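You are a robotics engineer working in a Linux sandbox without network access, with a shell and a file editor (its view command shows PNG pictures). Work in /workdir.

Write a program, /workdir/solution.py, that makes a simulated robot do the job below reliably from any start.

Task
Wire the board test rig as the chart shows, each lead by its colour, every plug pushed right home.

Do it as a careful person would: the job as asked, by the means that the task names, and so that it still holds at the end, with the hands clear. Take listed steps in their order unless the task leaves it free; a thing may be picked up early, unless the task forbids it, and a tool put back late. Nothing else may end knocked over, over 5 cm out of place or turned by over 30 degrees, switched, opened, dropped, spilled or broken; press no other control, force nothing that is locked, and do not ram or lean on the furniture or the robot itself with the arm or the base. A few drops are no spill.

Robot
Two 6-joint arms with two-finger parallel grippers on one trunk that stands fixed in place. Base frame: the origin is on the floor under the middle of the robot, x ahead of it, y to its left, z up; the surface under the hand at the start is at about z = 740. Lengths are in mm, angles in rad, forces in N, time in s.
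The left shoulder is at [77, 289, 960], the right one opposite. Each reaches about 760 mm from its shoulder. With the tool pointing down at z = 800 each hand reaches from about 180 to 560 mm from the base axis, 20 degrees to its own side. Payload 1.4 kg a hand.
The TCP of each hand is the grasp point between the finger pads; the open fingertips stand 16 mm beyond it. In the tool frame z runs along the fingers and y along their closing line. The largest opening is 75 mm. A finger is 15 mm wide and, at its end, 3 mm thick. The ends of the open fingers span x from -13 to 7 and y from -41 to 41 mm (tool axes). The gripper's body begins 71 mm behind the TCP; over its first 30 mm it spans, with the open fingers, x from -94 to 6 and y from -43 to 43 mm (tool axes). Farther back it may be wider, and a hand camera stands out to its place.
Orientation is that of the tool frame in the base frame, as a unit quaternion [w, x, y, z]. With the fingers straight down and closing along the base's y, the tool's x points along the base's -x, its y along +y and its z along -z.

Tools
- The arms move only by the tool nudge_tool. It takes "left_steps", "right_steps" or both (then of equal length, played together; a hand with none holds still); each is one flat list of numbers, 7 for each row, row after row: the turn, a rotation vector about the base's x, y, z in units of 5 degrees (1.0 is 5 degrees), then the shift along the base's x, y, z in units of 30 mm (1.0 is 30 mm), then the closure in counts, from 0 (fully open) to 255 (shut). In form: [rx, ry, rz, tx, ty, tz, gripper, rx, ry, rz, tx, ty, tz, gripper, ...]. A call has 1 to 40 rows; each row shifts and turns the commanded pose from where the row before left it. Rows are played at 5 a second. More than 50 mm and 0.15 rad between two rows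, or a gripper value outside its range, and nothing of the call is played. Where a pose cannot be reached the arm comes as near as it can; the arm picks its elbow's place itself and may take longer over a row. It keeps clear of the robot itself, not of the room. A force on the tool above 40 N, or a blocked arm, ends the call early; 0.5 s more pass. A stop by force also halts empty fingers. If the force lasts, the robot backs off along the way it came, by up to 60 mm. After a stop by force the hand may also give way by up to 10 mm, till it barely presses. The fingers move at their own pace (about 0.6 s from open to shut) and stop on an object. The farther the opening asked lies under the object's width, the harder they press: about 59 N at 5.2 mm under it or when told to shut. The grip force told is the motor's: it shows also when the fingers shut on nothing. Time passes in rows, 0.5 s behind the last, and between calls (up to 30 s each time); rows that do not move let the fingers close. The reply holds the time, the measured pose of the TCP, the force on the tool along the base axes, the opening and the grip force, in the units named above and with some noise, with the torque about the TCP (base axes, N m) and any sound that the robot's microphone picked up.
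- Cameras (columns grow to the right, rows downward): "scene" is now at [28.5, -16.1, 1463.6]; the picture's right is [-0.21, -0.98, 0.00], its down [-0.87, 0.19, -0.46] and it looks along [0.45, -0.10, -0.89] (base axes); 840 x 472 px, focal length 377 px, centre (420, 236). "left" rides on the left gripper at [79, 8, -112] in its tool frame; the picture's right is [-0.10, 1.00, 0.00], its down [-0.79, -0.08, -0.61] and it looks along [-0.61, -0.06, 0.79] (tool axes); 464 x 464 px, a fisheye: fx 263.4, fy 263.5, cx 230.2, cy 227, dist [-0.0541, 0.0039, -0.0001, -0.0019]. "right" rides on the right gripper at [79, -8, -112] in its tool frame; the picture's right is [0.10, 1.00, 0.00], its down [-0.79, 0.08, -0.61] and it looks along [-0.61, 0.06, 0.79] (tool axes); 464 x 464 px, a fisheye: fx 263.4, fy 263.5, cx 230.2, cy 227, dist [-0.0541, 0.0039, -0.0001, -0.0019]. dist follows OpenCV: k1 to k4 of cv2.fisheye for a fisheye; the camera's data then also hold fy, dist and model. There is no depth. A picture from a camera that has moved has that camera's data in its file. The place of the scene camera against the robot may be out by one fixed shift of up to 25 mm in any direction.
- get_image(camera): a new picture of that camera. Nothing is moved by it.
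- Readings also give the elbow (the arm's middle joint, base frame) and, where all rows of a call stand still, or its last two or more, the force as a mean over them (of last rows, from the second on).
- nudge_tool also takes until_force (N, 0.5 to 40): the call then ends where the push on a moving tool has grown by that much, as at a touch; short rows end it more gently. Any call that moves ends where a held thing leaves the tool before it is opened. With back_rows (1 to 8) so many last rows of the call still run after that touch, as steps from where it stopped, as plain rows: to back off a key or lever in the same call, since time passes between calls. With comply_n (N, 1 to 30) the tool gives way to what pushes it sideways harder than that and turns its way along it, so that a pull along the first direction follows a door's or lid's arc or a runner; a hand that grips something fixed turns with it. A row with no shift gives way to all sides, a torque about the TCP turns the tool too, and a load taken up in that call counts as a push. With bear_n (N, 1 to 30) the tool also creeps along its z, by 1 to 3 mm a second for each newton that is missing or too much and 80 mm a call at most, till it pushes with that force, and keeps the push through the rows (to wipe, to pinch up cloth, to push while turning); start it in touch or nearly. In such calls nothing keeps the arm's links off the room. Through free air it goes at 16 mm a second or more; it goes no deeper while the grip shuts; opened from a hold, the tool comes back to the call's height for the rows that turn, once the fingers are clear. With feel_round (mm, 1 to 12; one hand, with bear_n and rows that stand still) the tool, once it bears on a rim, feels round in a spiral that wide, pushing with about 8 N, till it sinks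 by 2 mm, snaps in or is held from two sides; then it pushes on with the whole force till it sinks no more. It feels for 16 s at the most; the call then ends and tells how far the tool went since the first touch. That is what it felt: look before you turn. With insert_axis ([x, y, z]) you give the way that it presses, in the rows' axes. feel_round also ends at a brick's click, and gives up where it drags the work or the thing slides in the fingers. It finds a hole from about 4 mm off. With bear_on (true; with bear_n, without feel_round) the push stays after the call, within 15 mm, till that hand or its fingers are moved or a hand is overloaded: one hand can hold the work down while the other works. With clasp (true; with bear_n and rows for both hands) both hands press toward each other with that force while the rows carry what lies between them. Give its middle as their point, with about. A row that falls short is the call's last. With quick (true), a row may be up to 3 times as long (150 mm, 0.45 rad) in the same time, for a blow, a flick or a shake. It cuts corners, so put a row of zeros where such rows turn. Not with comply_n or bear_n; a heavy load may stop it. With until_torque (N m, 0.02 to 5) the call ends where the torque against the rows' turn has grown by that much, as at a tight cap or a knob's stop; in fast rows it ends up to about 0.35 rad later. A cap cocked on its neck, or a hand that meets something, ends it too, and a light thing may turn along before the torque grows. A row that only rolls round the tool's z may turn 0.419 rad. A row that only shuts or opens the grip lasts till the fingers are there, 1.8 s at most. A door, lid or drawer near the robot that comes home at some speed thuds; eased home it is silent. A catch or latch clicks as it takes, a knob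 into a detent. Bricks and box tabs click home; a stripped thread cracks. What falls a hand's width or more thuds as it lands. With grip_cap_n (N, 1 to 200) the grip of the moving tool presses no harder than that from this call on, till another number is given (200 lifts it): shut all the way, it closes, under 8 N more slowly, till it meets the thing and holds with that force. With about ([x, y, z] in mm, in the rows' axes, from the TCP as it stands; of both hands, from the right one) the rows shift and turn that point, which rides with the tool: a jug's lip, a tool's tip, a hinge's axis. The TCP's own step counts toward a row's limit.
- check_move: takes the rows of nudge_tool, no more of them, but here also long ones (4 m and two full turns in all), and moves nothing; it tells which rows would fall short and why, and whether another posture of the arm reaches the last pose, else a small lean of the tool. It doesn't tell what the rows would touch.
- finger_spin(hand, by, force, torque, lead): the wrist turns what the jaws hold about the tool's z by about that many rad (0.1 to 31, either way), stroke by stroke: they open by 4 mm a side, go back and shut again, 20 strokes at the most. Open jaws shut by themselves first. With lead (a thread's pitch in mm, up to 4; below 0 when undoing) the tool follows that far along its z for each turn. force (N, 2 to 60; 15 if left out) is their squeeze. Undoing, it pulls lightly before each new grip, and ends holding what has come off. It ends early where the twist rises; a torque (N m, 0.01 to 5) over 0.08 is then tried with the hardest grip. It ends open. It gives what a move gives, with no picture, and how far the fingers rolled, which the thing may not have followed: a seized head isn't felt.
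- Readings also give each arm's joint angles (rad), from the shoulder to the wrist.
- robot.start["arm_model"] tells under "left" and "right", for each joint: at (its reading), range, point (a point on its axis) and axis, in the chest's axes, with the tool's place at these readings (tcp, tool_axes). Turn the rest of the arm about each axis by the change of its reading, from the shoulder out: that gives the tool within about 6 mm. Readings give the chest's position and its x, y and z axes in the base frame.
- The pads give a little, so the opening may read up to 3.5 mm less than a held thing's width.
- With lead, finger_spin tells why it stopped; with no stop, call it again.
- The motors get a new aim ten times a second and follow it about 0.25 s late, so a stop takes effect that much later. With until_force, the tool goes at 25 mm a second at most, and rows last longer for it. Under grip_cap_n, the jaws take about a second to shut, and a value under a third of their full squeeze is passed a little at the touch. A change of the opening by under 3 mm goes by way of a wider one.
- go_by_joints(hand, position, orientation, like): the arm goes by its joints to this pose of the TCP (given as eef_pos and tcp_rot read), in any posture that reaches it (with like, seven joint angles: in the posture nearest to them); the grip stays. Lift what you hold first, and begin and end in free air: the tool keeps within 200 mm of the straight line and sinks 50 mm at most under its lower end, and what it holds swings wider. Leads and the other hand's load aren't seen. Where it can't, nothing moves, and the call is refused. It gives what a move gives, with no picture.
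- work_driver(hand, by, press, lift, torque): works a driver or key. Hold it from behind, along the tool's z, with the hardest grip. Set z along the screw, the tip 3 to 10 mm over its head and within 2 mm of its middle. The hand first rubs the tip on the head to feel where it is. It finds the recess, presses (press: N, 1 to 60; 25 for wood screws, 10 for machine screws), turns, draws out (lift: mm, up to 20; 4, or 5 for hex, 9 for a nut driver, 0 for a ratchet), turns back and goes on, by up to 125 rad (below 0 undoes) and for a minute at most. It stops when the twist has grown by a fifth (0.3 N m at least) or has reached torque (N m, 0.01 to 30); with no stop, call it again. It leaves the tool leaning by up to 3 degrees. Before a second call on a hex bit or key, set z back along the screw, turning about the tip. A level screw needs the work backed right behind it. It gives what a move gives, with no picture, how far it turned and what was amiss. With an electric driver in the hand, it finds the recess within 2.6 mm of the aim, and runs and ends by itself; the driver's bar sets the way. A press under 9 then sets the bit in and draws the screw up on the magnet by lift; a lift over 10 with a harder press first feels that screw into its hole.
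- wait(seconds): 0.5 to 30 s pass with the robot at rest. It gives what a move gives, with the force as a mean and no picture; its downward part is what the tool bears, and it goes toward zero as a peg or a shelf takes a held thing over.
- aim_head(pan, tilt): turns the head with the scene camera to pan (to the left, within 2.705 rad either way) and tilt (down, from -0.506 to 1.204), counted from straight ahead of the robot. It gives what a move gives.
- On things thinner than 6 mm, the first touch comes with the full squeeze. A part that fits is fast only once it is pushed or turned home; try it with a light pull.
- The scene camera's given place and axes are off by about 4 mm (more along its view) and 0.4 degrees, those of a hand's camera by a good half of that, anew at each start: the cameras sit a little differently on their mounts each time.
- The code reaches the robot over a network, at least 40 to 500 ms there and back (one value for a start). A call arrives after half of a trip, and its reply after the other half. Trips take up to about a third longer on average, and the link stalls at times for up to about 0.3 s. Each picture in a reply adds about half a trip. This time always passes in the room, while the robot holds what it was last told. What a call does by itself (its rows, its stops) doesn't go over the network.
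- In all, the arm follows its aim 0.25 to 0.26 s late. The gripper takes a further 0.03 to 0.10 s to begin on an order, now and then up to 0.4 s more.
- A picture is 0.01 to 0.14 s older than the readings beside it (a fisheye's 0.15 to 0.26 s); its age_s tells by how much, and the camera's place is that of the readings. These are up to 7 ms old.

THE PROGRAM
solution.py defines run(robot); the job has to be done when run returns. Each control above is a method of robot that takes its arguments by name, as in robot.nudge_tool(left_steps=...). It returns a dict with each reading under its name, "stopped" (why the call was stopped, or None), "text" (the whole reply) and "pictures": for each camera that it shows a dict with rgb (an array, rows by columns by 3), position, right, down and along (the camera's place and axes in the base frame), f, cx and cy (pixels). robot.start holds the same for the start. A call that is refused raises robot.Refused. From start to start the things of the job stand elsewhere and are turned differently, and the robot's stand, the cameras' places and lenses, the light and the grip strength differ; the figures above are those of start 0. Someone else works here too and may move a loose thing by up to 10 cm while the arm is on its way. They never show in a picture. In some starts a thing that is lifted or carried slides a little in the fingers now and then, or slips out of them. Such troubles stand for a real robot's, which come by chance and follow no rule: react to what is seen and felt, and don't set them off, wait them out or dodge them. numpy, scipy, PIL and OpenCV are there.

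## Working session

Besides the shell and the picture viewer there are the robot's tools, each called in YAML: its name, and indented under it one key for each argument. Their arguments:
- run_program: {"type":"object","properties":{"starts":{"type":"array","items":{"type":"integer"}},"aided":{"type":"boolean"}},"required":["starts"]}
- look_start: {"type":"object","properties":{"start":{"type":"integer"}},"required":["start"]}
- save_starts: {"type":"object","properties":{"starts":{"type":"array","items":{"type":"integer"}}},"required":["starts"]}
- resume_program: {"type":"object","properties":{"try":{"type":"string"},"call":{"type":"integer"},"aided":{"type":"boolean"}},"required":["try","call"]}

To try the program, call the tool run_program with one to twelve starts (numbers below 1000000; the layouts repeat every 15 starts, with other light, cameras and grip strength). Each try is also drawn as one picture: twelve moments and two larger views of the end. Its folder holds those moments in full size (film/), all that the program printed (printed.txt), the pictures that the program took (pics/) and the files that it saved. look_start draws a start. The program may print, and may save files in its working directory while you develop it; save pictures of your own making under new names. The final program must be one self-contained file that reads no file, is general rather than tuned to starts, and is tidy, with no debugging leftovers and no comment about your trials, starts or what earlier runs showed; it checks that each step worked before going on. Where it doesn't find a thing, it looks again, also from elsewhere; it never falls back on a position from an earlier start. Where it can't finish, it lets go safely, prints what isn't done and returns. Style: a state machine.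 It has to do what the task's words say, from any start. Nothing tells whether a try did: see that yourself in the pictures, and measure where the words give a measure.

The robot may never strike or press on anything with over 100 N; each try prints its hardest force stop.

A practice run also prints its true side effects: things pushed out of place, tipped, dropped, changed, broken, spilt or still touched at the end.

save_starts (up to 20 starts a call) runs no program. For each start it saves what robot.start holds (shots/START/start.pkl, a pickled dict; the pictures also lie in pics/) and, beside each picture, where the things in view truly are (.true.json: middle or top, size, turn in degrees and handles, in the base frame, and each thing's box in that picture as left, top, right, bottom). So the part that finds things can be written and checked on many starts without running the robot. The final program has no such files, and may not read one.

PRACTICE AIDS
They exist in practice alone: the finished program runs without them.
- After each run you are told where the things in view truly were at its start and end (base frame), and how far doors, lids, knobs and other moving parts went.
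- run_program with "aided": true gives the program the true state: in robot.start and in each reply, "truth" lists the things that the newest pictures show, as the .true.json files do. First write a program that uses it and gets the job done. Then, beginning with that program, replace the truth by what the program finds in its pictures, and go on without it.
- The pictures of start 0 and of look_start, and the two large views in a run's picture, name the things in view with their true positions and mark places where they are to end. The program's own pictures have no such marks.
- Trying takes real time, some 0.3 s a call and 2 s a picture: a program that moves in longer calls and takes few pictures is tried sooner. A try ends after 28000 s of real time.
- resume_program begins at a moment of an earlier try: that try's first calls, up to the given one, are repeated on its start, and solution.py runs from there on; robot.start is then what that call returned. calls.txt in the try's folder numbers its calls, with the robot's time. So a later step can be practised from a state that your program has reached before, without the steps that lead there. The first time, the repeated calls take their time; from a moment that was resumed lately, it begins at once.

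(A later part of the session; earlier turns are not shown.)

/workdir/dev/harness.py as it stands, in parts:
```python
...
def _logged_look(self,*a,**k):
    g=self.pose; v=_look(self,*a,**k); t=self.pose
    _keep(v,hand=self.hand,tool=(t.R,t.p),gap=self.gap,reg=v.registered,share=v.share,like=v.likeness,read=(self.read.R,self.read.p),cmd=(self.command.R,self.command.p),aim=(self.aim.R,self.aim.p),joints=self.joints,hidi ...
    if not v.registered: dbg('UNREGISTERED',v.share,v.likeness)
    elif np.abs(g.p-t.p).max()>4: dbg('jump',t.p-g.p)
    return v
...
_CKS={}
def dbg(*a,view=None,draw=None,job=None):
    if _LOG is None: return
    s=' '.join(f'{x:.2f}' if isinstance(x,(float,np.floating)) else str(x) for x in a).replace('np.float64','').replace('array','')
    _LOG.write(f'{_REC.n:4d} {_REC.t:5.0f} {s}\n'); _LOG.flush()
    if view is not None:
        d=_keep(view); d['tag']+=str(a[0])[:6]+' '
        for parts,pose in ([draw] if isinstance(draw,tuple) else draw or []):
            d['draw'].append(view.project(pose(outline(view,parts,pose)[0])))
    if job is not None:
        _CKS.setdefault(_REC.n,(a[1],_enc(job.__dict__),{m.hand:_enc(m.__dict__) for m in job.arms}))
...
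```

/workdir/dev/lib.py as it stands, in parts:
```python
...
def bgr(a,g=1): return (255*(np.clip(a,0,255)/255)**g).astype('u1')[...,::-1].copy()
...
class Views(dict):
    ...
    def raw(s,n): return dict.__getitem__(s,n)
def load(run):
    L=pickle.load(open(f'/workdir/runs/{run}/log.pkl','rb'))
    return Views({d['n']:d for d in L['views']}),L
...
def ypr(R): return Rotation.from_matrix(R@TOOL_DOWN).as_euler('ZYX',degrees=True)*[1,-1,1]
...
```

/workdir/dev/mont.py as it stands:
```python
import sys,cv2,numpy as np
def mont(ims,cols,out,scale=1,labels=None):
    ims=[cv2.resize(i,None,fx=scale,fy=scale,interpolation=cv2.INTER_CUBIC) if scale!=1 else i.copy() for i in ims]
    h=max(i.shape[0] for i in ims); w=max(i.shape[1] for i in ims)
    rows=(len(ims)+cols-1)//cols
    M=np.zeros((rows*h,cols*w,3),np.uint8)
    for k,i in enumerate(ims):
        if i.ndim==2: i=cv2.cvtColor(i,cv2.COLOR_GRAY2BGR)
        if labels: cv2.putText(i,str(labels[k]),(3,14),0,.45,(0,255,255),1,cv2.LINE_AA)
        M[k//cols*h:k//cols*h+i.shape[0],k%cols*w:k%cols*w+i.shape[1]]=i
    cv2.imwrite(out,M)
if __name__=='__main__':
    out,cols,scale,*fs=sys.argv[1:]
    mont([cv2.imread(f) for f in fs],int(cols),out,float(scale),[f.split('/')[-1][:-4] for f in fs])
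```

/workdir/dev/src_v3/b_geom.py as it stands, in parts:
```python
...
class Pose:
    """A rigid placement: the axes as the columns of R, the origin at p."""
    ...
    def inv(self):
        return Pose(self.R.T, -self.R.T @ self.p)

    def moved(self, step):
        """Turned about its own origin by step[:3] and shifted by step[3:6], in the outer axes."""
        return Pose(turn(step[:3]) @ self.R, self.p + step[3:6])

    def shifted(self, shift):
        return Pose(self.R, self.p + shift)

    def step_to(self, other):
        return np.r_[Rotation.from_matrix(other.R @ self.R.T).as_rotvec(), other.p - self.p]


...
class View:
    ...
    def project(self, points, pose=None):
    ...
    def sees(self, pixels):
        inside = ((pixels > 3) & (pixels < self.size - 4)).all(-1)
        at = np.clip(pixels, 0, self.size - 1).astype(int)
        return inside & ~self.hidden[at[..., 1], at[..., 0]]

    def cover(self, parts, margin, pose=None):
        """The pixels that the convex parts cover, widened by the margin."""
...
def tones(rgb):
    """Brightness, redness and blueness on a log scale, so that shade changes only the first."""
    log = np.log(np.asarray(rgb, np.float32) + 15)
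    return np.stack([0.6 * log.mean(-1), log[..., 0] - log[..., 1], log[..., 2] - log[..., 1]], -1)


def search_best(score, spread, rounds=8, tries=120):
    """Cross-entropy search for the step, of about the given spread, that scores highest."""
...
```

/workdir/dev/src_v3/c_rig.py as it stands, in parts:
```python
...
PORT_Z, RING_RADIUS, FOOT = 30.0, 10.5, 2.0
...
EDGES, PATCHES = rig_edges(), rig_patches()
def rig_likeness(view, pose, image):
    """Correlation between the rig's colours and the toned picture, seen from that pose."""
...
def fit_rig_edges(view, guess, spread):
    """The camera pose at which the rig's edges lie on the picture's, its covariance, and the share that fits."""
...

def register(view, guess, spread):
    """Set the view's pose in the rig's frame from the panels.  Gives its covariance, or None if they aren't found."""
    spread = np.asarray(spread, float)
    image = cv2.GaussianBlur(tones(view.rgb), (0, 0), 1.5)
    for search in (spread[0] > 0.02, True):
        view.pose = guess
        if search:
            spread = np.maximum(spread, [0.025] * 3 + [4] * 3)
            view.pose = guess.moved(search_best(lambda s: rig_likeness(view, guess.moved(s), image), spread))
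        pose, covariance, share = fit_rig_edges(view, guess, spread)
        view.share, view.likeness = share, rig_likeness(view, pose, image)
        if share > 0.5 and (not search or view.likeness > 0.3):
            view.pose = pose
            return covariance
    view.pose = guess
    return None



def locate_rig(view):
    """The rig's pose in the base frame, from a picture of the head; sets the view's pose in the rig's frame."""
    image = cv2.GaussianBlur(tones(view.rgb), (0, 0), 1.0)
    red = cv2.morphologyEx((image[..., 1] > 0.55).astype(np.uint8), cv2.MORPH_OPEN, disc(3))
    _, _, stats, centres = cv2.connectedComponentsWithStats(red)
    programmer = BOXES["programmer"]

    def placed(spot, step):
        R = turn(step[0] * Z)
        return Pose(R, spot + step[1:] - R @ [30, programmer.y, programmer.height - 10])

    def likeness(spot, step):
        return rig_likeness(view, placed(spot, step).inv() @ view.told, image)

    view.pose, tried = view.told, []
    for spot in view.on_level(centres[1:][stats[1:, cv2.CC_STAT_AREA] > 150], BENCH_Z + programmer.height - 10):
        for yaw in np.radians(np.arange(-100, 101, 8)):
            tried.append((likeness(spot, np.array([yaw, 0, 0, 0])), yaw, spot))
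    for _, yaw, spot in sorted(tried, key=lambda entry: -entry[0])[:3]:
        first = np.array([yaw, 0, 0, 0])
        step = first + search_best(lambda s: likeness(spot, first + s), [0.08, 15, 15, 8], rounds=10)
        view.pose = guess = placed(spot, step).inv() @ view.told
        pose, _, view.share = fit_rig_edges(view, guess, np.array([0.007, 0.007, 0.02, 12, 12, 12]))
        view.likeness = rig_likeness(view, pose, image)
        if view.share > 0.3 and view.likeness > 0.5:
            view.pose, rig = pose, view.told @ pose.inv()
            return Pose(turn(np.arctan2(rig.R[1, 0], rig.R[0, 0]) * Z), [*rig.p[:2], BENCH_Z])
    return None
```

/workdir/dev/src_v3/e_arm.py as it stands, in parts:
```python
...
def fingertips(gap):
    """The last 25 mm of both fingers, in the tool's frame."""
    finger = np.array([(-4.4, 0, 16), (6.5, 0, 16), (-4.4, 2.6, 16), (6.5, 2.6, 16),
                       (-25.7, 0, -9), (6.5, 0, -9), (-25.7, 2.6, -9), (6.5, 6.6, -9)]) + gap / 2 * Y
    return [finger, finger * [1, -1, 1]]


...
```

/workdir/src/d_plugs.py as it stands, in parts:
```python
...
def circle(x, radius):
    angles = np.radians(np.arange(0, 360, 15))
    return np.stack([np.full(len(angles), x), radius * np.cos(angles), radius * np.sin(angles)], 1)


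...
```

```bash
cd /workdir; python3 dev/sum.py 027; ls runs | tail -9; for s in 7 22; do d=runs/027*start$s; n=$(grep -n "force" $d/dbg.txt | head -1 | cut -d: -f1); sed -n "$((n-14)),$((n+6))p" $d/dbg.txt | cut -c1-200; echo; done; cat dev/sheet.py dev/lib.py
```

```text
027:7 x98 | 114 L:4V x18 att[4,0,36] x4 p * | 176 L:IN FORCE@181 * U | 221 L:PHONE * | 259 L:DATA m m * | 321 L:POWER PART * | 369 L:OUT[27,-12,0] U U d d d * U SCAN@415 | 425 L:AUDIO[39,0,-12] d m * x | 480 L:IN[44,-12,0] U U U d att[0,0,-15] * || 542 calls 586s 
027:16 | 15 L:4V * | 51 L:IN * | 93 R:AUDIO * | 127 R:IN * | 169 R:PHONE * | 211 R:DATA m * | 259 R:POWER PART * | 305 L:OUT * || 359 calls 482s 
027:17 | 15 L:4V * | 51 L:IN * | 89 R:AUDIO * | 123 R:IN * | 163 R:PHONE * | 201 R:DATA * | 239 R:POWER PART slid@260 * | 283 R:OUT * || 345 calls 399s 
027:18 | 16 L:4V * | 52 L:IN d * | 98 R:IN * | 138 R:AUDIO * | 178 R:PHONE m * | 230 R:DATA * | 264 L:POWER d slid@281 p m slid@297 * | 322 L:OUT[44,12,0] * || 384 calls 416s 
027:19 | 15 L:4V x * | 57 L:IN * | 99 R:IN p * | 139 R:AUDIO * | 177 R:PHONE m * | 225 R:DATA * | 265 R:POWER slid@273 * | 303 L:OUT * || 361 calls 397s 
027:22 x94 | 109 L:4V x18 att[4,0,36] x OOR@142 p p p x9 REGRIP@175 p * | 202 L:IN FORCE@207 * U | 247 L:PHONE * | 285 L:DATA * | 323 L:POWER PART * | 369 L:OUT[30,-12,0] U U d d d * | 419 L:AUDIO[39,0,-12] d * x | 460 L:IN[44,-12,0] U U x att[0,0,-27] * || 522 calls 482s 
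027:26 | 16 L:4V * | 52 L:IN * | 92 R:IN * | 128 R:AUDIO[39,-12,0] * | 168 L:POWER slid@183 * | 208 L:OUT * | 244 L:PHONE PART d * | 290 R:DATA[30,0,0] * || 358 calls 414s 
027:30 | 16 L:4V * | 50 L:IN * | 88 R:AUDIO d * | 124 R:IN * | 160 R:PHONE * | 198 R:DATA * | 232 R:POWER d d * x2 | 283 R:OUT * || 346 calls 404s 
026_start11
027_start16
027_start17
027_start18
027_start19
027_start22
027_start26
027_start30
027_start7
 162    84 state release
 166    89 seat supply 4 V [ 0.22 -0.1  -0.01] share 1.00
 166    89 state next_lead
 166    89 state survey
 169    93 plugs red [barrel [-19. 135.] -18 0.70]
 169    93 room red [inf]
 171    93 state calibrate
 171    93 state sight
 174    97 plugs red [barrel [-20. 135.] -18 0.88]
 176    97 track [-19.44 135.09   6.04] [-18.11   0.48   0.01] share 1.00
 176    97 state approach
 176    97 plan left meter IN [39.  0.  0.] 17 True
 177   100 state straddle
 178   100 track [-19.36 135.28   6.06] [-18.29   0.98  -0.03] share 1.00
 181   105 STOPPED left stopped in row 7 (left hand): the force on the tool passed its limit at 40 N (the readings are from after the 
 182   105 track [-19.36 135.17   5.95] [-18.39   0.95   0.02] share 0.82
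 182   105 down -0.18 0.39 0.83 False
 182   105 state grip
 183   107 gap 10.30
 184   107 hold [-0.01  0.43  1.08  1.11 -0.07  0.31] 0.64 wide [0.68 0.15 0.38] 0.69
 187   109 hold [ 0.01 -0.09 -0.07 -0.02  0.13 -0.14] 0.71 wide [-0.35  0.15 -0.18] 0.72

 188    94 state release
 192    99 seat supply 4 V [0.48 0.02 0.02] share 0.94
 192    99 state next_lead
 192    99 state survey
 195   103 plugs red [barrel [-18. 134.] -20 0.61]
 195   103 room red [inf]
 197   103 state calibrate
 197   103 state sight
 200   106 plugs red [barrel [-20. 135.] -20 0.87]
 202   106 track [-19.67 134.46   6.05] [-20.76   0.86  -0.02] share 1.00
 202   106 state approach
 202   106 plan left meter IN [39.  0.  0.] 17 True
 203   108 state straddle
 204   108 track [-19.61 134.72   6.28] [-20.53   0.77  -0.02] share 1.00
 207   113 STOPPED left stopped in row 7 (left hand): the force on the tool passed its limit at 40 N (the readings are from after the 
 208   113 track [-19.48 134.8    5.89] [-20.01   0.81  -0.03] share 0.95
 208   113 down 0.41 0.41 1.16 False
 208   113 state grip
 209   115 gap 10.10
 210   115 hold [-0.    0.26  0.16  0.01  0.04  0.03] 0.82 wide [ 1.23 -0.48  0.1 ] 0.86
 213   116 hold [ 0.01  0.31  0.03  0.08 -0.01  0.25] 0.84 wide [ 0.39 -0.15  0.33] 0.85

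from lib import *
run=sys.argv[1]; mode=sys.argv[2]; V,L=load(run); ns=[]
for a in sys.argv[3:]:
    if '-' in a: lo,hi=map(int,a.split('-')); ns+=[n for n in V if lo<=n<=hi]
    elif a.isdigit(): ns.append(int(a))
    else: ns+=[n for n in V if a in V.raw(n)['tag']]
ims=[]
for n in ns or list(V):
    v=V[n]; D=[d for d in v.d.get('draw',[]) if len(d)]; hand=v.fisheye is not None
    if mode=='z': c=D[-1].mean(0) if D else np.array([232,215]); half,S=40,3
    else: c=v.size/2 if hand else v.project(np.array([-60.,0,0])); half,S=(232,1) if hand else (155,1.5)
    M=np.array([[S,0,S*(half-c[0])],[0,S,S*(half-c[1])]],float)
    im=cv2.warpAffine(bgr(v.rgb,.7),M,(int(2*half*S),)*2,flags=cv2.INTER_CUBIC)
    for d in D:
        for p in (d@M[:,:2].T+M[:,2])[::1 if mode=='z' else 2]: cv2.circle(im,(int(p[0]*16),int(p[1]*16)),6,(255,255,255),-1,cv2.LINE_AA,4)
    ims.append(im[::-1,::-1].copy() if hand else im)
mont(ims,4 if mode=='f' else 8,'/workdir/v/a.png',1,[f"{n} {V.raw(n)['tag']}" for n in ns or list(V)])
import glob,pickle,sys,time
src=''.join(open(f).read() for f in sorted(glob.glob('/workdir/src/*.py')))
def dbg(*a,**k):
    if VERBOSE: print(*a)
VERBOSE=False
exec(compile(src,'built','exec'),globals())
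from mont import mont
np.set_printoptions(precision=2, suppress=True, linewidth=200)
def quat2R(q): return Rotation.from_quat([q[1],q[2],q[3],q[0]]).as_matrix()
def bgr(a,g=1): return (255*(np.clip(a,0,255)/255)**g).astype('u1')[...,::-1].copy()
def gparts(g):
    g=g/2
    parts=[np.array([(10,g+3,14),(10,g,14),(-5,g,17),(-50,g,-50),(10,g+22,-55),(10,g+22,-64),(10,g,-64),(-40,g+22,-70)])*[1,s,1] for s in (1,-1)]
    parts+=[np.array([(10,s*37,z) for s in (1,-1) for z in (-61,-90)]+[(10,0,-61)]),np.array([(10,s*20,z) for s in (1,-1) for z in (-80,-135)])]
    return parts
class Views(dict):
    def __getitem__(s,n):
        d=dict.__getitem__(s,n)
        f,c,k=d['lens']; R,p=d['told']
        v=View(dict(rgb=d['rgb'],f=f[0],fy=f[1],cx=c[0],cy=c[1],dist=k,model='fisheye' if k is not None else None,right=R[:,0],down=R[:,1],along=R[:,2],position=p))
        v.pose=Pose(d['R'],d['p']); v.d=d; v.n=d['n']; v.registered=d['reg']
        if 'tool' in d:
            v.tool=Pose(*d['tool']); v.mount=v.tool.inv()@v.pose
            rows,columns=np.indices(v.hidden.shape); v.rim=np.hypot(columns-c[0],rows-c[1])>248; v.gripper=v.cover(gripper_parts(d['gap']),3,v.mount); v.hidden=v.rim|v.gripper
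        return v
    def raw(s,n): return dict.__getitem__(s,n)
def load(run):
    L=pickle.load(open(f'/workdir/runs/{run}/log.pkl','rb'))
    return Views({d['n']:d for d in L['views']}),L
KINDS={'red':['barrel'],'black':['barrel'],'blue':['usb-a','usb-c'],'yellow':['jack']}
def crop(v,c,half=40,S=4,parts=(),g=.7,flip=True):
    c=np.round(c).astype(int); M=np.array([[S,0,S*(half-c[0])],[0,S,S*(half-c[1])]],float)
    im=cv2.warpAffine(bgr(v.rgb,g),M,(2*half*S,2*half*S),flags=cv2.INTER_CUBIC)
    for ps,pose,col in parts:
        pts,_=outline(v,ps,pose)
        for p in v.project(pose(pts))@M[:,:2].T+M[:,2]: cv2.circle(im,(int(p[0]*16),int(p[1]*16)),10,col,-1,cv2.LINE_AA,4)
    return im[::-1,::-1].copy() if flip else im
def yawof(R): return np.degrees(np.arctan2(R[1,0],R[0,0]))
def ypr(R): return Rotation.from_matrix(R@TOOL_DOWN).as_euler('ZYX',degrees=True)*[1,-1,1]
def plot(x,y,c=None,title='',size=400):
    x,y=np.asarray(x,float),np.asarray(y,float); im=np.full((size,size,3),255,'u1')
    n=lambda v:(v-v.min())/(np.ptp(v)+1e-9)
    col=cv2.applyColorMap((255*n(np.asarray(c,float) if c is not None else x*0)).astype('u1')[:,None],cv2.COLORMAP_JET)[:,0]
    for a,b,k in zip(n(x),n(y),col): cv2.circle(im,(int(20+a*(size-40)),int(size-20-b*(size-50))),3,[int(v) for v in k],-1,cv2.LINE_AA)
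    cv2.putText(im,f'{title} x[{x.min():.4g},{x.max():.4g}] y[{y.min():.4g},{y.max():.4g}]',(3,14),0,.4,(0,0,0),1,cv2.LINE_AA)
    return im
```

```bash
cd /workdir/dev; cat > y1.py <<'E'
from lib import *
run=sys.argv[1]; V,L=load(run)
for n,name,kw,r in L['calls']:
    if int(sys.argv[2])<=n<=int(sys.argv[3]):
        if name=='nudge_tool':
            h='left' if 'left_steps' in kw else 'right'
            print(n,h,len(kw[h+'_steps'])//7,'rows pos',r[h+'_eef_pos'],'F',r[h+'_wrist_force'],'T',r[h+'_wrist_torque'],'j',r[h+'_joint angles'],str(r['stopped'])[:200])
        elif n in V and 'tool' in V.raw(n):
            d=V.raw(n); print(n,'tool',d['tool'][1],ypr(d['tool'][0]),'read',d['read'][1],'cmd',d['cmd'][1],'reg',d['reg'],round(d['share'],2),round(d['like'],2), 'tipz',Pose(*d['tool'])(np.vstack(fingertips(d['gap'])))[:,2].min().round(1))
E
python3 y1.py 027_start7 177 184; python3 y1.py 027_start22 203 210; python3 sheet.py 027_start7 f 178 180 182 184
```

```text
177 left 7 rows pos [333.3, 404.8, 777.1] F [-0.3, -1.2, 2.7] T [-0.07, 0.1, 0.02] j [-0.29, 0.188, 0.0, 2.742, -0.45, 1.721, 0.063] None
178 tool [-43.86 141.89  41.18] [-18.47  39.77   0.45] read [333.3 404.8 777.1] cmd [332.99 406.38 777.37] reg True 0.95 0.71 tipz 24.6
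179 left 10 rows pos [332.3, 406.6, 767.5] F [-0.8, -0.6, 1.1] T [-0.01, 0.0, -0.01] j [-0.302, 0.243, 0.0, 2.751, -0.513, 1.71, 0.059] None
180 tool [-43.07 144.63  31.77] [-17.98  39.82   0.05] read [332.3 406.6 767.5] cmd [332.46 407.7  769.19] reg True 0.96 0.69 tipz 15.3
181 left 10 rows pos [332.9, 405.1, 753.2] F [-0.3, 0.1, 0.8] T [-0.01, 0.05, 0.02] j [-0.297, 0.33, 0.0, 2.758, -0.609, 1.714, 0.061] stopped in row 7 (left hand): the force on the tool passed its limit at 40 N (the readings are from after the stop); the commanded pose is now the measured one
182 tool [-43.31 143.55  17.74] [-18.    39.96   0.03] read [332.9 405.1 753.2] cmd [332.9 405.1 753.2] reg True 0.95 0.61 tipz 1.3
183 left 1 rows pos [332.8, 405.4, 753.2] F [0.5, 0.8, -0.3] T [0.01, -0.04, -0.03] j [-0.297, 0.33, 0.0, 2.758, -0.611, 1.714, 0.061] None
184 tool [-43.21 143.69  17.75] [-18.04  39.97   0.1 ] read [332.8 405.4 753.2] cmd [332.9 405.1 753.2] reg True 0.95 0.65 tipz 1.3
203 left 7 rows pos [335.1, 408.3, 778.8] F [1.0, -0.9, 2.3] T [-0.01, 0.04, 0.02] j [-0.318, 0.185, 0.0, 2.737, -0.452, 1.674, 0.002] None
204 tool [-40.84 143.45  43.02] [-21.21  40.4    0.28] read [335.1 408.3 778.8] cmd [333.2  407.21 776.63] reg True 0.96 0.66 tipz 26.6
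205 left 10 rows pos [331.4, 406.4, 766.9] F [0.5, -0.1, -1.5] T [0.01, -0.03, -0.01] j [-0.316, 0.241, 0.0, 2.744, -0.496, 1.677, 0.016] None
206 tool [-43.98 145.46  31.41] [-20.15  39.34  -0.14] read [331.4 406.4 766.9] cmd [331.5  405.61 766.92] reg True 0.96 0.63 tipz 14.9
207 left 10 rows pos [333.4, 406.1, 753.4] F [0.9, -1.1, 0.0] T [-0.02, -0.01, -0.01] j [-0.309, 0.328, 0.0, 2.751, -0.6, 1.682, 0.017] stopped in row 7 (left hand): the force on the tool passed its limit at 40 N (the readings are from after the stop); the commanded pose is now the measured one
208 tool [-42.59 143.66  18.07] [-20.27  39.85  -0.08] read [333.4 406.1 753.4] cmd [333.4 406.1 753.4] reg True 0.95 0.56 tipz 1.6
209 left 1 rows pos [333.6, 405.6, 753.3] F [0.4, 0.5, -0.7] T [-0.05, -0.04, -0.02] j [-0.309, 0.328, 0.0, 2.751, -0.6, 1.679, 0.017] None
210 tool [-42.68 143.17  17.96] [-20.29  39.95  -0.2 ] read [333.6 405.6 753.3] cmd [333.4 406.1 753.4] reg True 0.94 0.6 tipz 1.5
```

View /workdir/v/a.png

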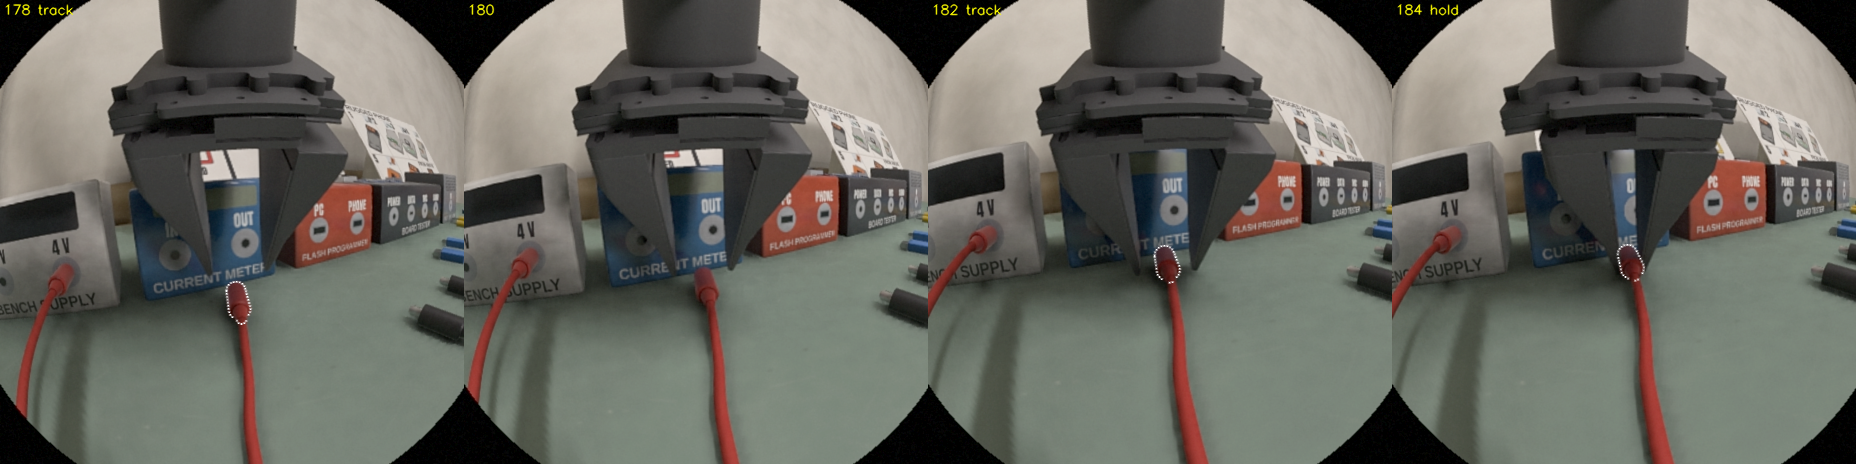

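```bash
cd /workdir/dev; cat > y2.py <<'E'
from lib import *
for run in sys.argv[1:]:
    V,L=load(run)
    for n in V:
        d=V.raw(n)
        if 'tool' in d and not d['reg']:
            v=V[n]; v.hidden=v.hidden|v.cover(d['hiding'],4); guess=v.pose
            spread=np.array([.025]*3+[4]*3); image=cv2.GaussianBlur(tones(v.rgb),(0,0),1.5)
            out=[]
            for search in (0,1):
                v.pose=guess.moved(search_best(lambda s: rig_likeness(v,guess.moved(s),image),spread)) if search else guess
                pose,cov,share=fit_rig_edges(v,guess,spread if search else np.array([.012]*3+[3]*3))
                st=(guess@v.mount.inv()).step_to(pose@v.mount.inv())
                out.append(f"{share:.2f} {rig_likeness(v,pose,image):.2f} {np.degrees(st[:3]).round(1)} {st[3:].round(1)}")
            print(run[-2:],n,d['tool'][1].round(),ypr(d['tool'][0]).round(),*out,sep=' | ')
E
python3 y2.py 027_start7 027_start22; python3 sheet.py 027_start7 f 183-184 370 372 412-414 481 483 485 | tail -1
```

```text
t7 | 212 | [ -73. -230.  122.] | [-35.  22.   1.] | 0.25 0.44 [-1.1 -0.2  0.5] [ 2.5 -3.2  1.4] | 0.41 0.66 [-2.1 -1.7 -0.1] [ 3.7 -2.8  8. ]
t7 | 375 | [-130.   47.   19.] | [50. 31.  1.] | 0.40 0.86 [-0.4 -0.1  0.1] [ 0.5 -0.5 -0.3] | 0.42 0.86 [-0.4 -0.2  0.1] [ 0.8 -0.5 -0.5]
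t7 | 377 | [-129.   47.   18.] | [51. 31.  1.] | 0.40 0.86 [-0.1 -0.   0. ] [ 1.2 -0.2 -0.3] | 0.50 0.86 [-0.1 -0.2  0.1] [-0.2 -0.9 -0.3]
t7 | 415 | [ -75. -232.  115.] | [-35.  22.   1.] | 0.17 0.46 [-0.9  0.5  0.1] [-1.9 -3.2 -1.2] | 0.40 0.63 [-1.7 -0.8  0.1] [-2.1 -2.5  7.4]
t7 | 484 | [ -35. -305.   30.] | [-31.  42.  -0.] | 0.42 0.20 [ 0.2 -0.   0.1] [ 0.4  0.3 -0.8] | 0.42 0.20 [ 0.4 -0.1  0.5] [ 1.  -0.1 -1. ]
t7 | 486 | [ -35. -306.   19.] | [-31.  43.  -0.] | 0.30 0.14 [-0.   0.   0.1] [ 4.3  2.  -1.1] | 0.30 0.15 [-0.  -0.   0.1] [ 4.4  2.  -1.1]
t7 | 488 | [ -37. -308.   19.] | [-30.  43.  -1.] | 0.28 0.13 [-0.   0.   0.2] [ 5.1  2.2 -1.1] | 0.30 0.14 [0.1 0.  0.6] [ 6.3  2.  -1.4]
22 | 238 | [ -76. -231.  114.] | [-34.  21.   0.] | 0.23 0.44 [-1.1 -0.4  0.4] [-0.7 -2.4  5.6] | 0.32 0.68 [-2.  -1.7 -0.1] [ 5.9 -5.4  6.9]
22 | 375 | [-128.   47.   19.] | [50. 34.  1.] | 0.45 0.84 [-0.2 -0.1  0.1] [ 1.6 -0.1 -0.6] | 0.45 0.84 [-0.2 -0.1  0.2] [ 1.8 -0.2 -0.8]
22 | 377 | [-128.   47.   19.] | [51. 34.  1.] | 0.50 0.84 [-0.  -0.1  0.1] [ 1.8  0.2 -0.4] | 0.50 0.84 [ 0.1 -0.2  0.4] [ 2.3 -0.1 -0.7]
22 | 464 | [ -37. -306.   30.] | [-31.  43.  -0.] | 0.38 0.24 [ 0.2 -0.   0.3] [ 1.8  0.5 -1. ] | 0.38 0.24 [ 0.4 -0.1  0.8] [ 2.4  0.1 -1.2]
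22 | 466 | [ -37. -307.   18.] | [-30.  43.  -0.] | 0.30 0.15 [-0.1  0.   0.1] [ 3.1  1.4 -1. ] | 0.30 0.15 [-0.4 -0.  -0. ] [ 3.2  1.5 -0.7]Traceback (most recent call last):
  File "/workdir/dev/sheet.py", line 9, in <module>
    v=V[n]; D=[d for d in v.d.get('draw',[]) if len(d)]; hand=v.fisheye is not None
      ~^^^
  File "/workdir/dev/lib.py", line 18, in __getitem__
    d=dict.__getitem__(s,n)
KeyError: 370
```

View /workdir/v/a.png

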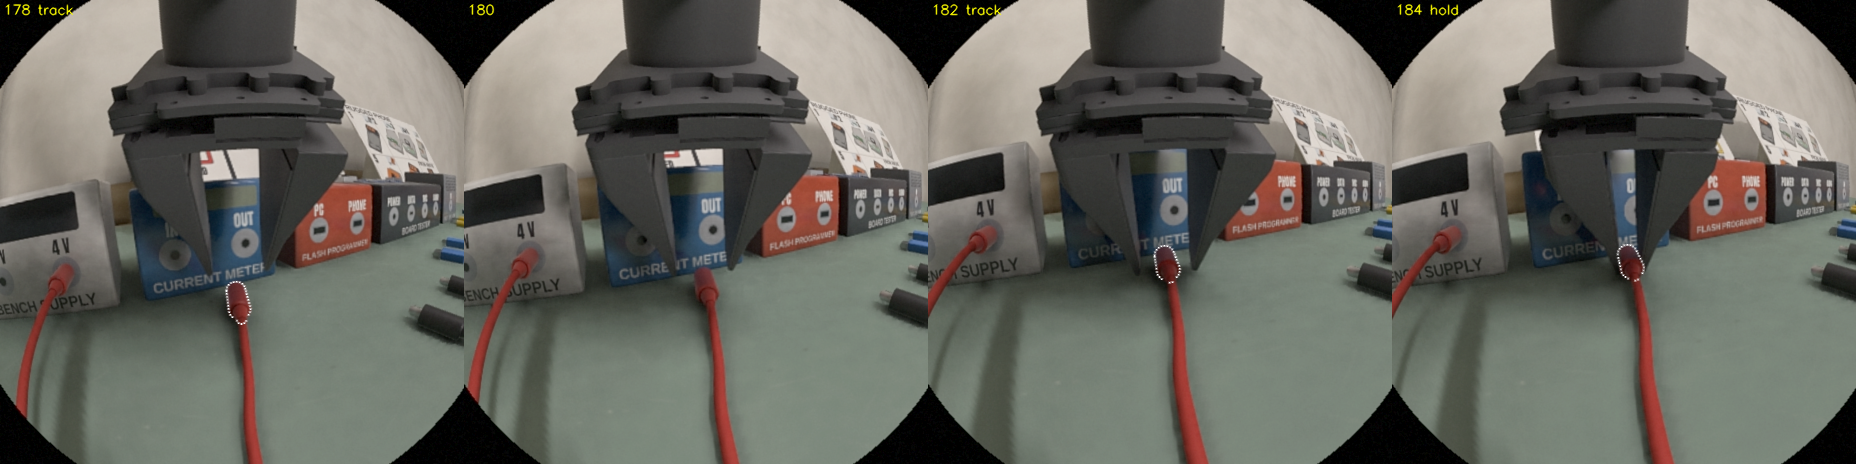

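```bash
cd /workdir/dev; python3 sheet.py 027_start7 f 212 375 415 486 | tail -1
```

```text
(no output)
```

View /workdir/v/a.png

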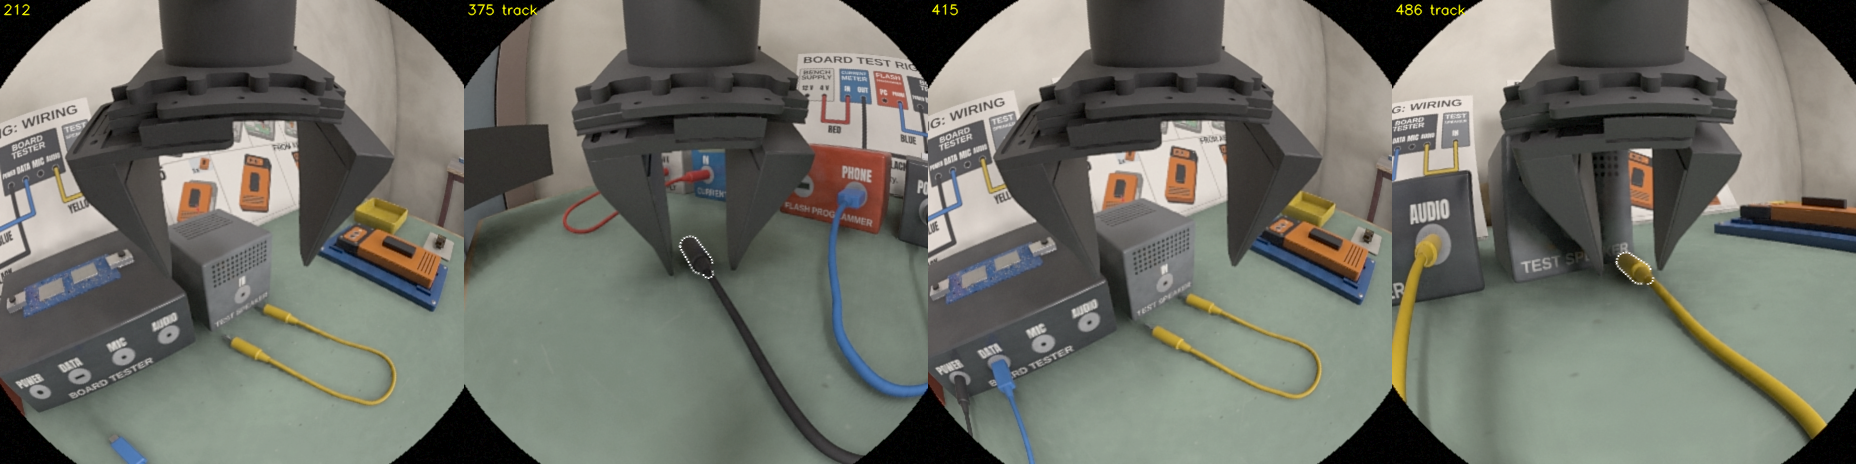

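```bash
cd /workdir/dev; cat > y3.py <<'E'
from lib import *
ims=[]
for run,n in (('027_start7',212),('027_start7',415)):
    V,L=load(run); d=V.raw(n); v=V[n]; v.hidden=v.hidden|v.cover(d['hiding'],4); guess=v.pose
    image=cv2.GaussianBlur(tones(v.rgb),(0,0),1.5)
    for spread in (np.array([.025]*3+[4]*3),np.array([.04]*3+[10]*3)):
        v.pose=guess.moved(search_best(lambda s: rig_likeness(v,guess.moved(s),image),spread))
        l0=rig_likeness(v,v.pose,image)
        for k in range(3):
            pose,cov,share=fit_rig_edges(v,guess,spread); v.pose=pose
            st=(guess@v.mount.inv()).step_to(pose@v.mount.inv())
            print(n,k,f"{l0:.2f} {share:.2f} {rig_likeness(v,pose,image):.2f} {np.degrees(st[:3]).round(1)} {st[3:].round(1)}")
            if k==0 and n==212:
                px=v.project(EDGES[0],pose); px=px[v.sees(px)]
                c=np.array([320,150]); S=3; half=150
                M=np.array([[S,0,S*(half-c[0])],[0,S,S*(half-c[1])]],float)
                im=cv2.warpAffine(bgr(v.rgb,.7),M,(2*half*S,)*2,flags=cv2.INTER_CUBIC)
                for p in px@M[:,:2].T+M[:,2]: cv2.circle(im,(int(p[0]*16),int(p[1]*16)),16,(0,0,255),-1,cv2.LINE_AA,4)
                ims.append(im[::-1,::-1][200:800].copy())
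mont(ims,2,'/workdir/v/a.png',1,['a','b'])
E
python3 y3.py
```

```text
212 0 0.69 0.41 0.66 [-2.1 -1.7 -0.1] [ 3.7 -2.8  8. ]
212 1 0.69 0.41 0.65 [-2.1 -1.6 -0.1] [ 3.6 -2.7  8.2]
212 2 0.69 0.41 0.66 [-2.  -1.7 -0.1] [ 3.5 -2.8  8.1]
212 0 0.69 0.39 0.66 [-1.9 -0.8  0.1] [ 6.4 -4.8  7.9]
212 1 0.69 0.41 0.65 [-2.3 -1.5 -0.3] [ 3.7 -2.1  8.7]
212 2 0.69 0.41 0.65 [-2.3 -1.5 -0.3] [ 3.8 -2.1  8.6]
415 0 0.68 0.40 0.63 [-1.7 -0.8  0.1] [-2.1 -2.5  7.4]
415 1 0.68 0.36 0.63 [-1.7 -0.8  0.1] [-1.8 -2.5  7. ]
415 2 0.68 0.39 0.64 [-1.7 -0.8  0. ] [-1.8 -2.4  6.9]
415 0 0.69 0.38 0.63 [-1.9 -1.1  0. ] [-3.1 -2.1  7.7]
415 1 0.69 0.38 0.63 [-1.9 -1.1 -0.2] [-3.1 -1.5  7.4]
415 2 0.69 0.39 0.63 [-1.6 -1.  -0. ] [-3.6 -2.   7.9]
```

View /workdir/v/a.png

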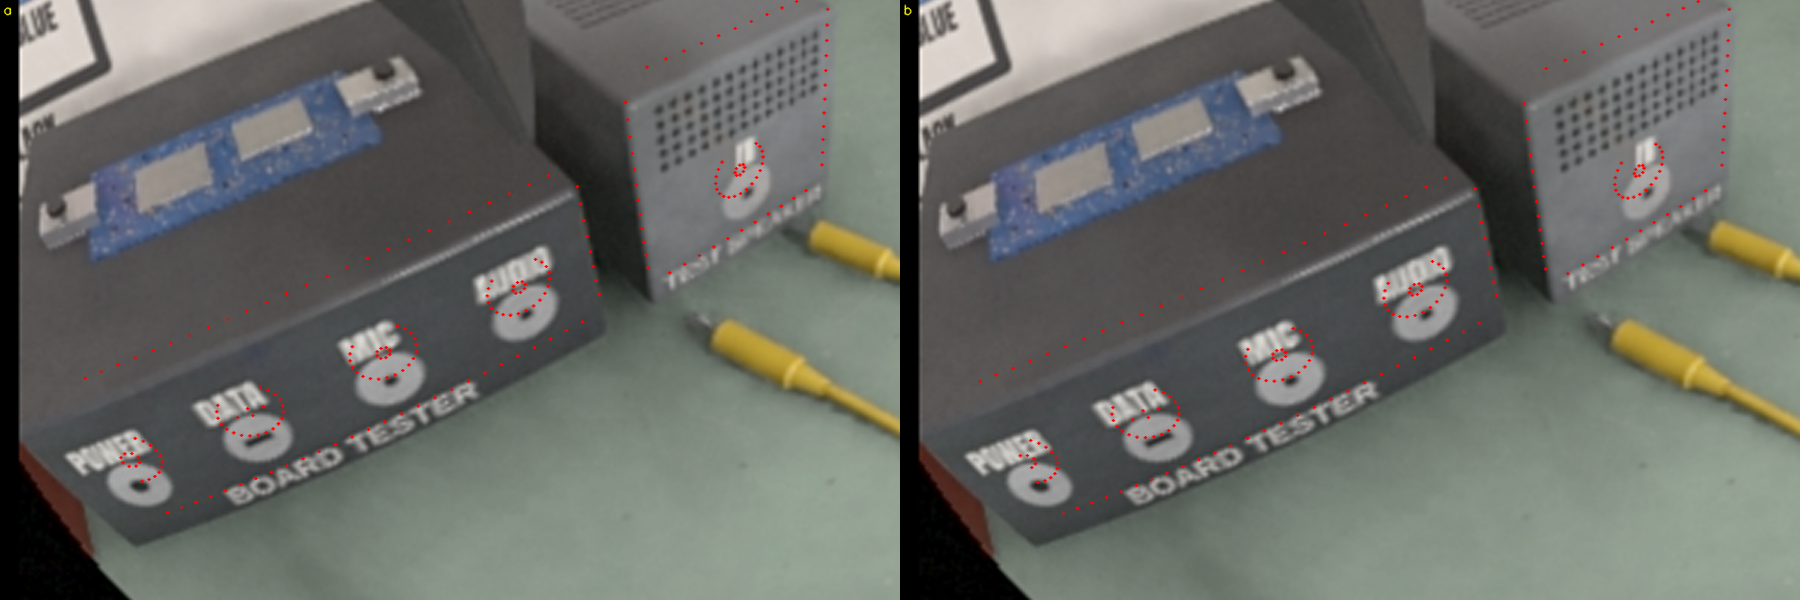

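```bash
cd /workdir; cp -r src dev/src_v4; cd dev; cat ed.py; cat > /tmp/e1.py <<'E'
from ed import *
s=open('/workdir/src/c_rig.py').read()
a=s.index('def register('); b=s.index('def locate_rig(')
s=s[:a]+'''def register(view, guess, spread):
    """Set the view's pose in the rig's frame from the panels.  Gives its covariance, or None if they aren't found."""
    view.pose = guess
    if spread[0] <= 0.02:
        pose, covariance, share = fit_rig_edges(view, guess, spread)
        dbg("reg", share, view=view, quiet=True)
        if share > 0.5:
            view.pose = pose
            return covariance
    image = cv2.GaussianBlur(tones(view.rgb), (0, 0), 1.5)
    spread = np.maximum(spread, [0.025] * 3 + [4] * 3)
    likeliest = guess.moved(search_best(lambda step: rig_likeness(view, guess.moved(step), image), spread))
    for lift in (0, RING_RADIUS):  # the labels just above the rings can pass for them
        view.pose = likeliest.shifted(lift * Z)
        pose, covariance, share = fit_rig_edges(view, guess, spread)
        dbg("reg", share, view=view, quiet=True)
        if share > 0.5 and rig_likeness(view, pose, image) > 0.3:
            view.pose = pose
            return covariance
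    view.pose = guess
    return None


'''+s[b:]
s=s.replace('''        pose, _, view.share = fit_rig_edges(view, guess, np.array([0.007, 0.007, 0.02, 12, 12, 12]))
        view.likeness = rig_likeness(view, pose, image)
        if view.share > 0.3 and view.likeness > 0.5:''','''        pose, _, share = fit_rig_edges(view, guess, np.array([0.007, 0.007, 0.02, 12, 12, 12]))
        if share > 0.3 and rig_likeness(view, pose, image) > 0.5:''')
open('/workdir/src/c_rig.py','w').write(s)
h=open('/workdir/dev/harness.py').read()
h=h.replace("share=v.share,like=v.likeness,","share=v.share,").replace("dbg('UNREGISTERED',v.share,v.likeness)","dbg('UNREGISTERED',v.share)")
h=h.replace("def dbg(*a,view=None,draw=None,job=None):\n","def dbg(*a,view=None,draw=None,job=None,quiet=False):\n    if quiet: view.share=a[1]; return\n")
open('/workdir/dev/harness.py','w').write(h)
E
cp /tmp/e1.py e_tmp.py; python3 e_tmp.py; cat > y2.py <<'E'
from lib import *
import lib
lib.VERBOSE=True
for run in sys.argv[1:]:
    V,L=load(run)
    for n in V:
        d=V.raw(n)
        if 'tool' in d and not d['reg']:
            v=V[n]; v.hidden=v.hidden|v.cover(d['hiding'],4); guess=v.pose
            c=register(v,guess,np.array([.015]*3+[3]*3))
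            st=(guess@v.mount.inv()).step_to(v.pose@v.mount.inv())
            print(run[-2:],n,c is not None,np.degrees(st[:3]).round(1),st[3:].round(1))
E
python3 y2.py 027_start7 027_start22 | tr '\n' ' ' | sed 's/\(t7\|22\) \([0-9]* [TF]\)/-> &/g; s/\] reg/]\nreg/g' | sed -E 's/(0\.[0-9]{2})[0-9]+/\1/g'
```

```text
def sub(f,old,new):
    f='/workdir/src/'+{'a':'a_head','b':'b_geom','c':'c_rig','d':'d_plugs','e':'e_arm','f':'f_job'}[f]+'.py'
    s=open(f).read(); assert s.count(old)==1,(f,s.count(old),old[:70]); open(f,'w').write(s.replace(old,new))
def swap(f,first,last,new):
    f='/workdir/src/'+{'a':'a_head','b':'b_geom','c':'c_rig','d':'d_plugs','e':'e_arm','f':'f_job'}[f]+'.py'
    s=open(f).read(); assert s.count(first)==1,(f,s.count(first),first); i=s.index(first); j=s.index(last,i+1) if last else len(s)
    open(f,'w').write(s[:i]+new+s[j:])
reg 0.23 reg 0.41 reg 1.0 -> t7 212 True [-1.7 -1.6  0.2] [ 9.4 -5.7 13.5]
reg 0.4 reg 0.42 reg 0.39 -> t7 375 False [0. 0. 0.] [0. 0. 0.]
reg 0.4 reg 0.5 reg 0.33 -> t7 377 False [0. 0. 0.] [0. 0. 0.]
reg 0.23 reg 0.40 reg 1.0 -> t7 415 True [-1.7 -0.9  0.2] [ 5.4 -6.  11. ]
reg 0.42 reg 0.42 reg 0.17 -> t7 484 False [0. 0. 0.] [0. 0. 0.]
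reg 0.3 reg 0.3 reg 0.1 -> t7 486 False [0. 0. 0.] [0. 0. 0.]
reg 0.3 reg 0.3 reg 0.07 -> t7 488 False [0. 0. 0.] [0. 0. 0.]
reg 0.23 reg 0.32 reg 1.0 -> 22 238 True [-1.7 -1.6  0.3] [11.6 -8.  13.2]
reg 0.45 reg 0.45 reg 0.25 -> 22 375 False [0. 0. 0.] [0. 0. 0.]
reg 0.5 reg 0.5 reg 0.30 -> 22 377 False [0. 0. 0.] [0. 0. 0.]
reg 0.37 reg 0.37 reg 0.15 -> 22 464 False [0. 0. 0.] [0. 0. 0.]
reg 0.3 reg 0.3 reg 0.12 -> 22 466 False [0. 0. 0.] [0. 0. 0.] 
```

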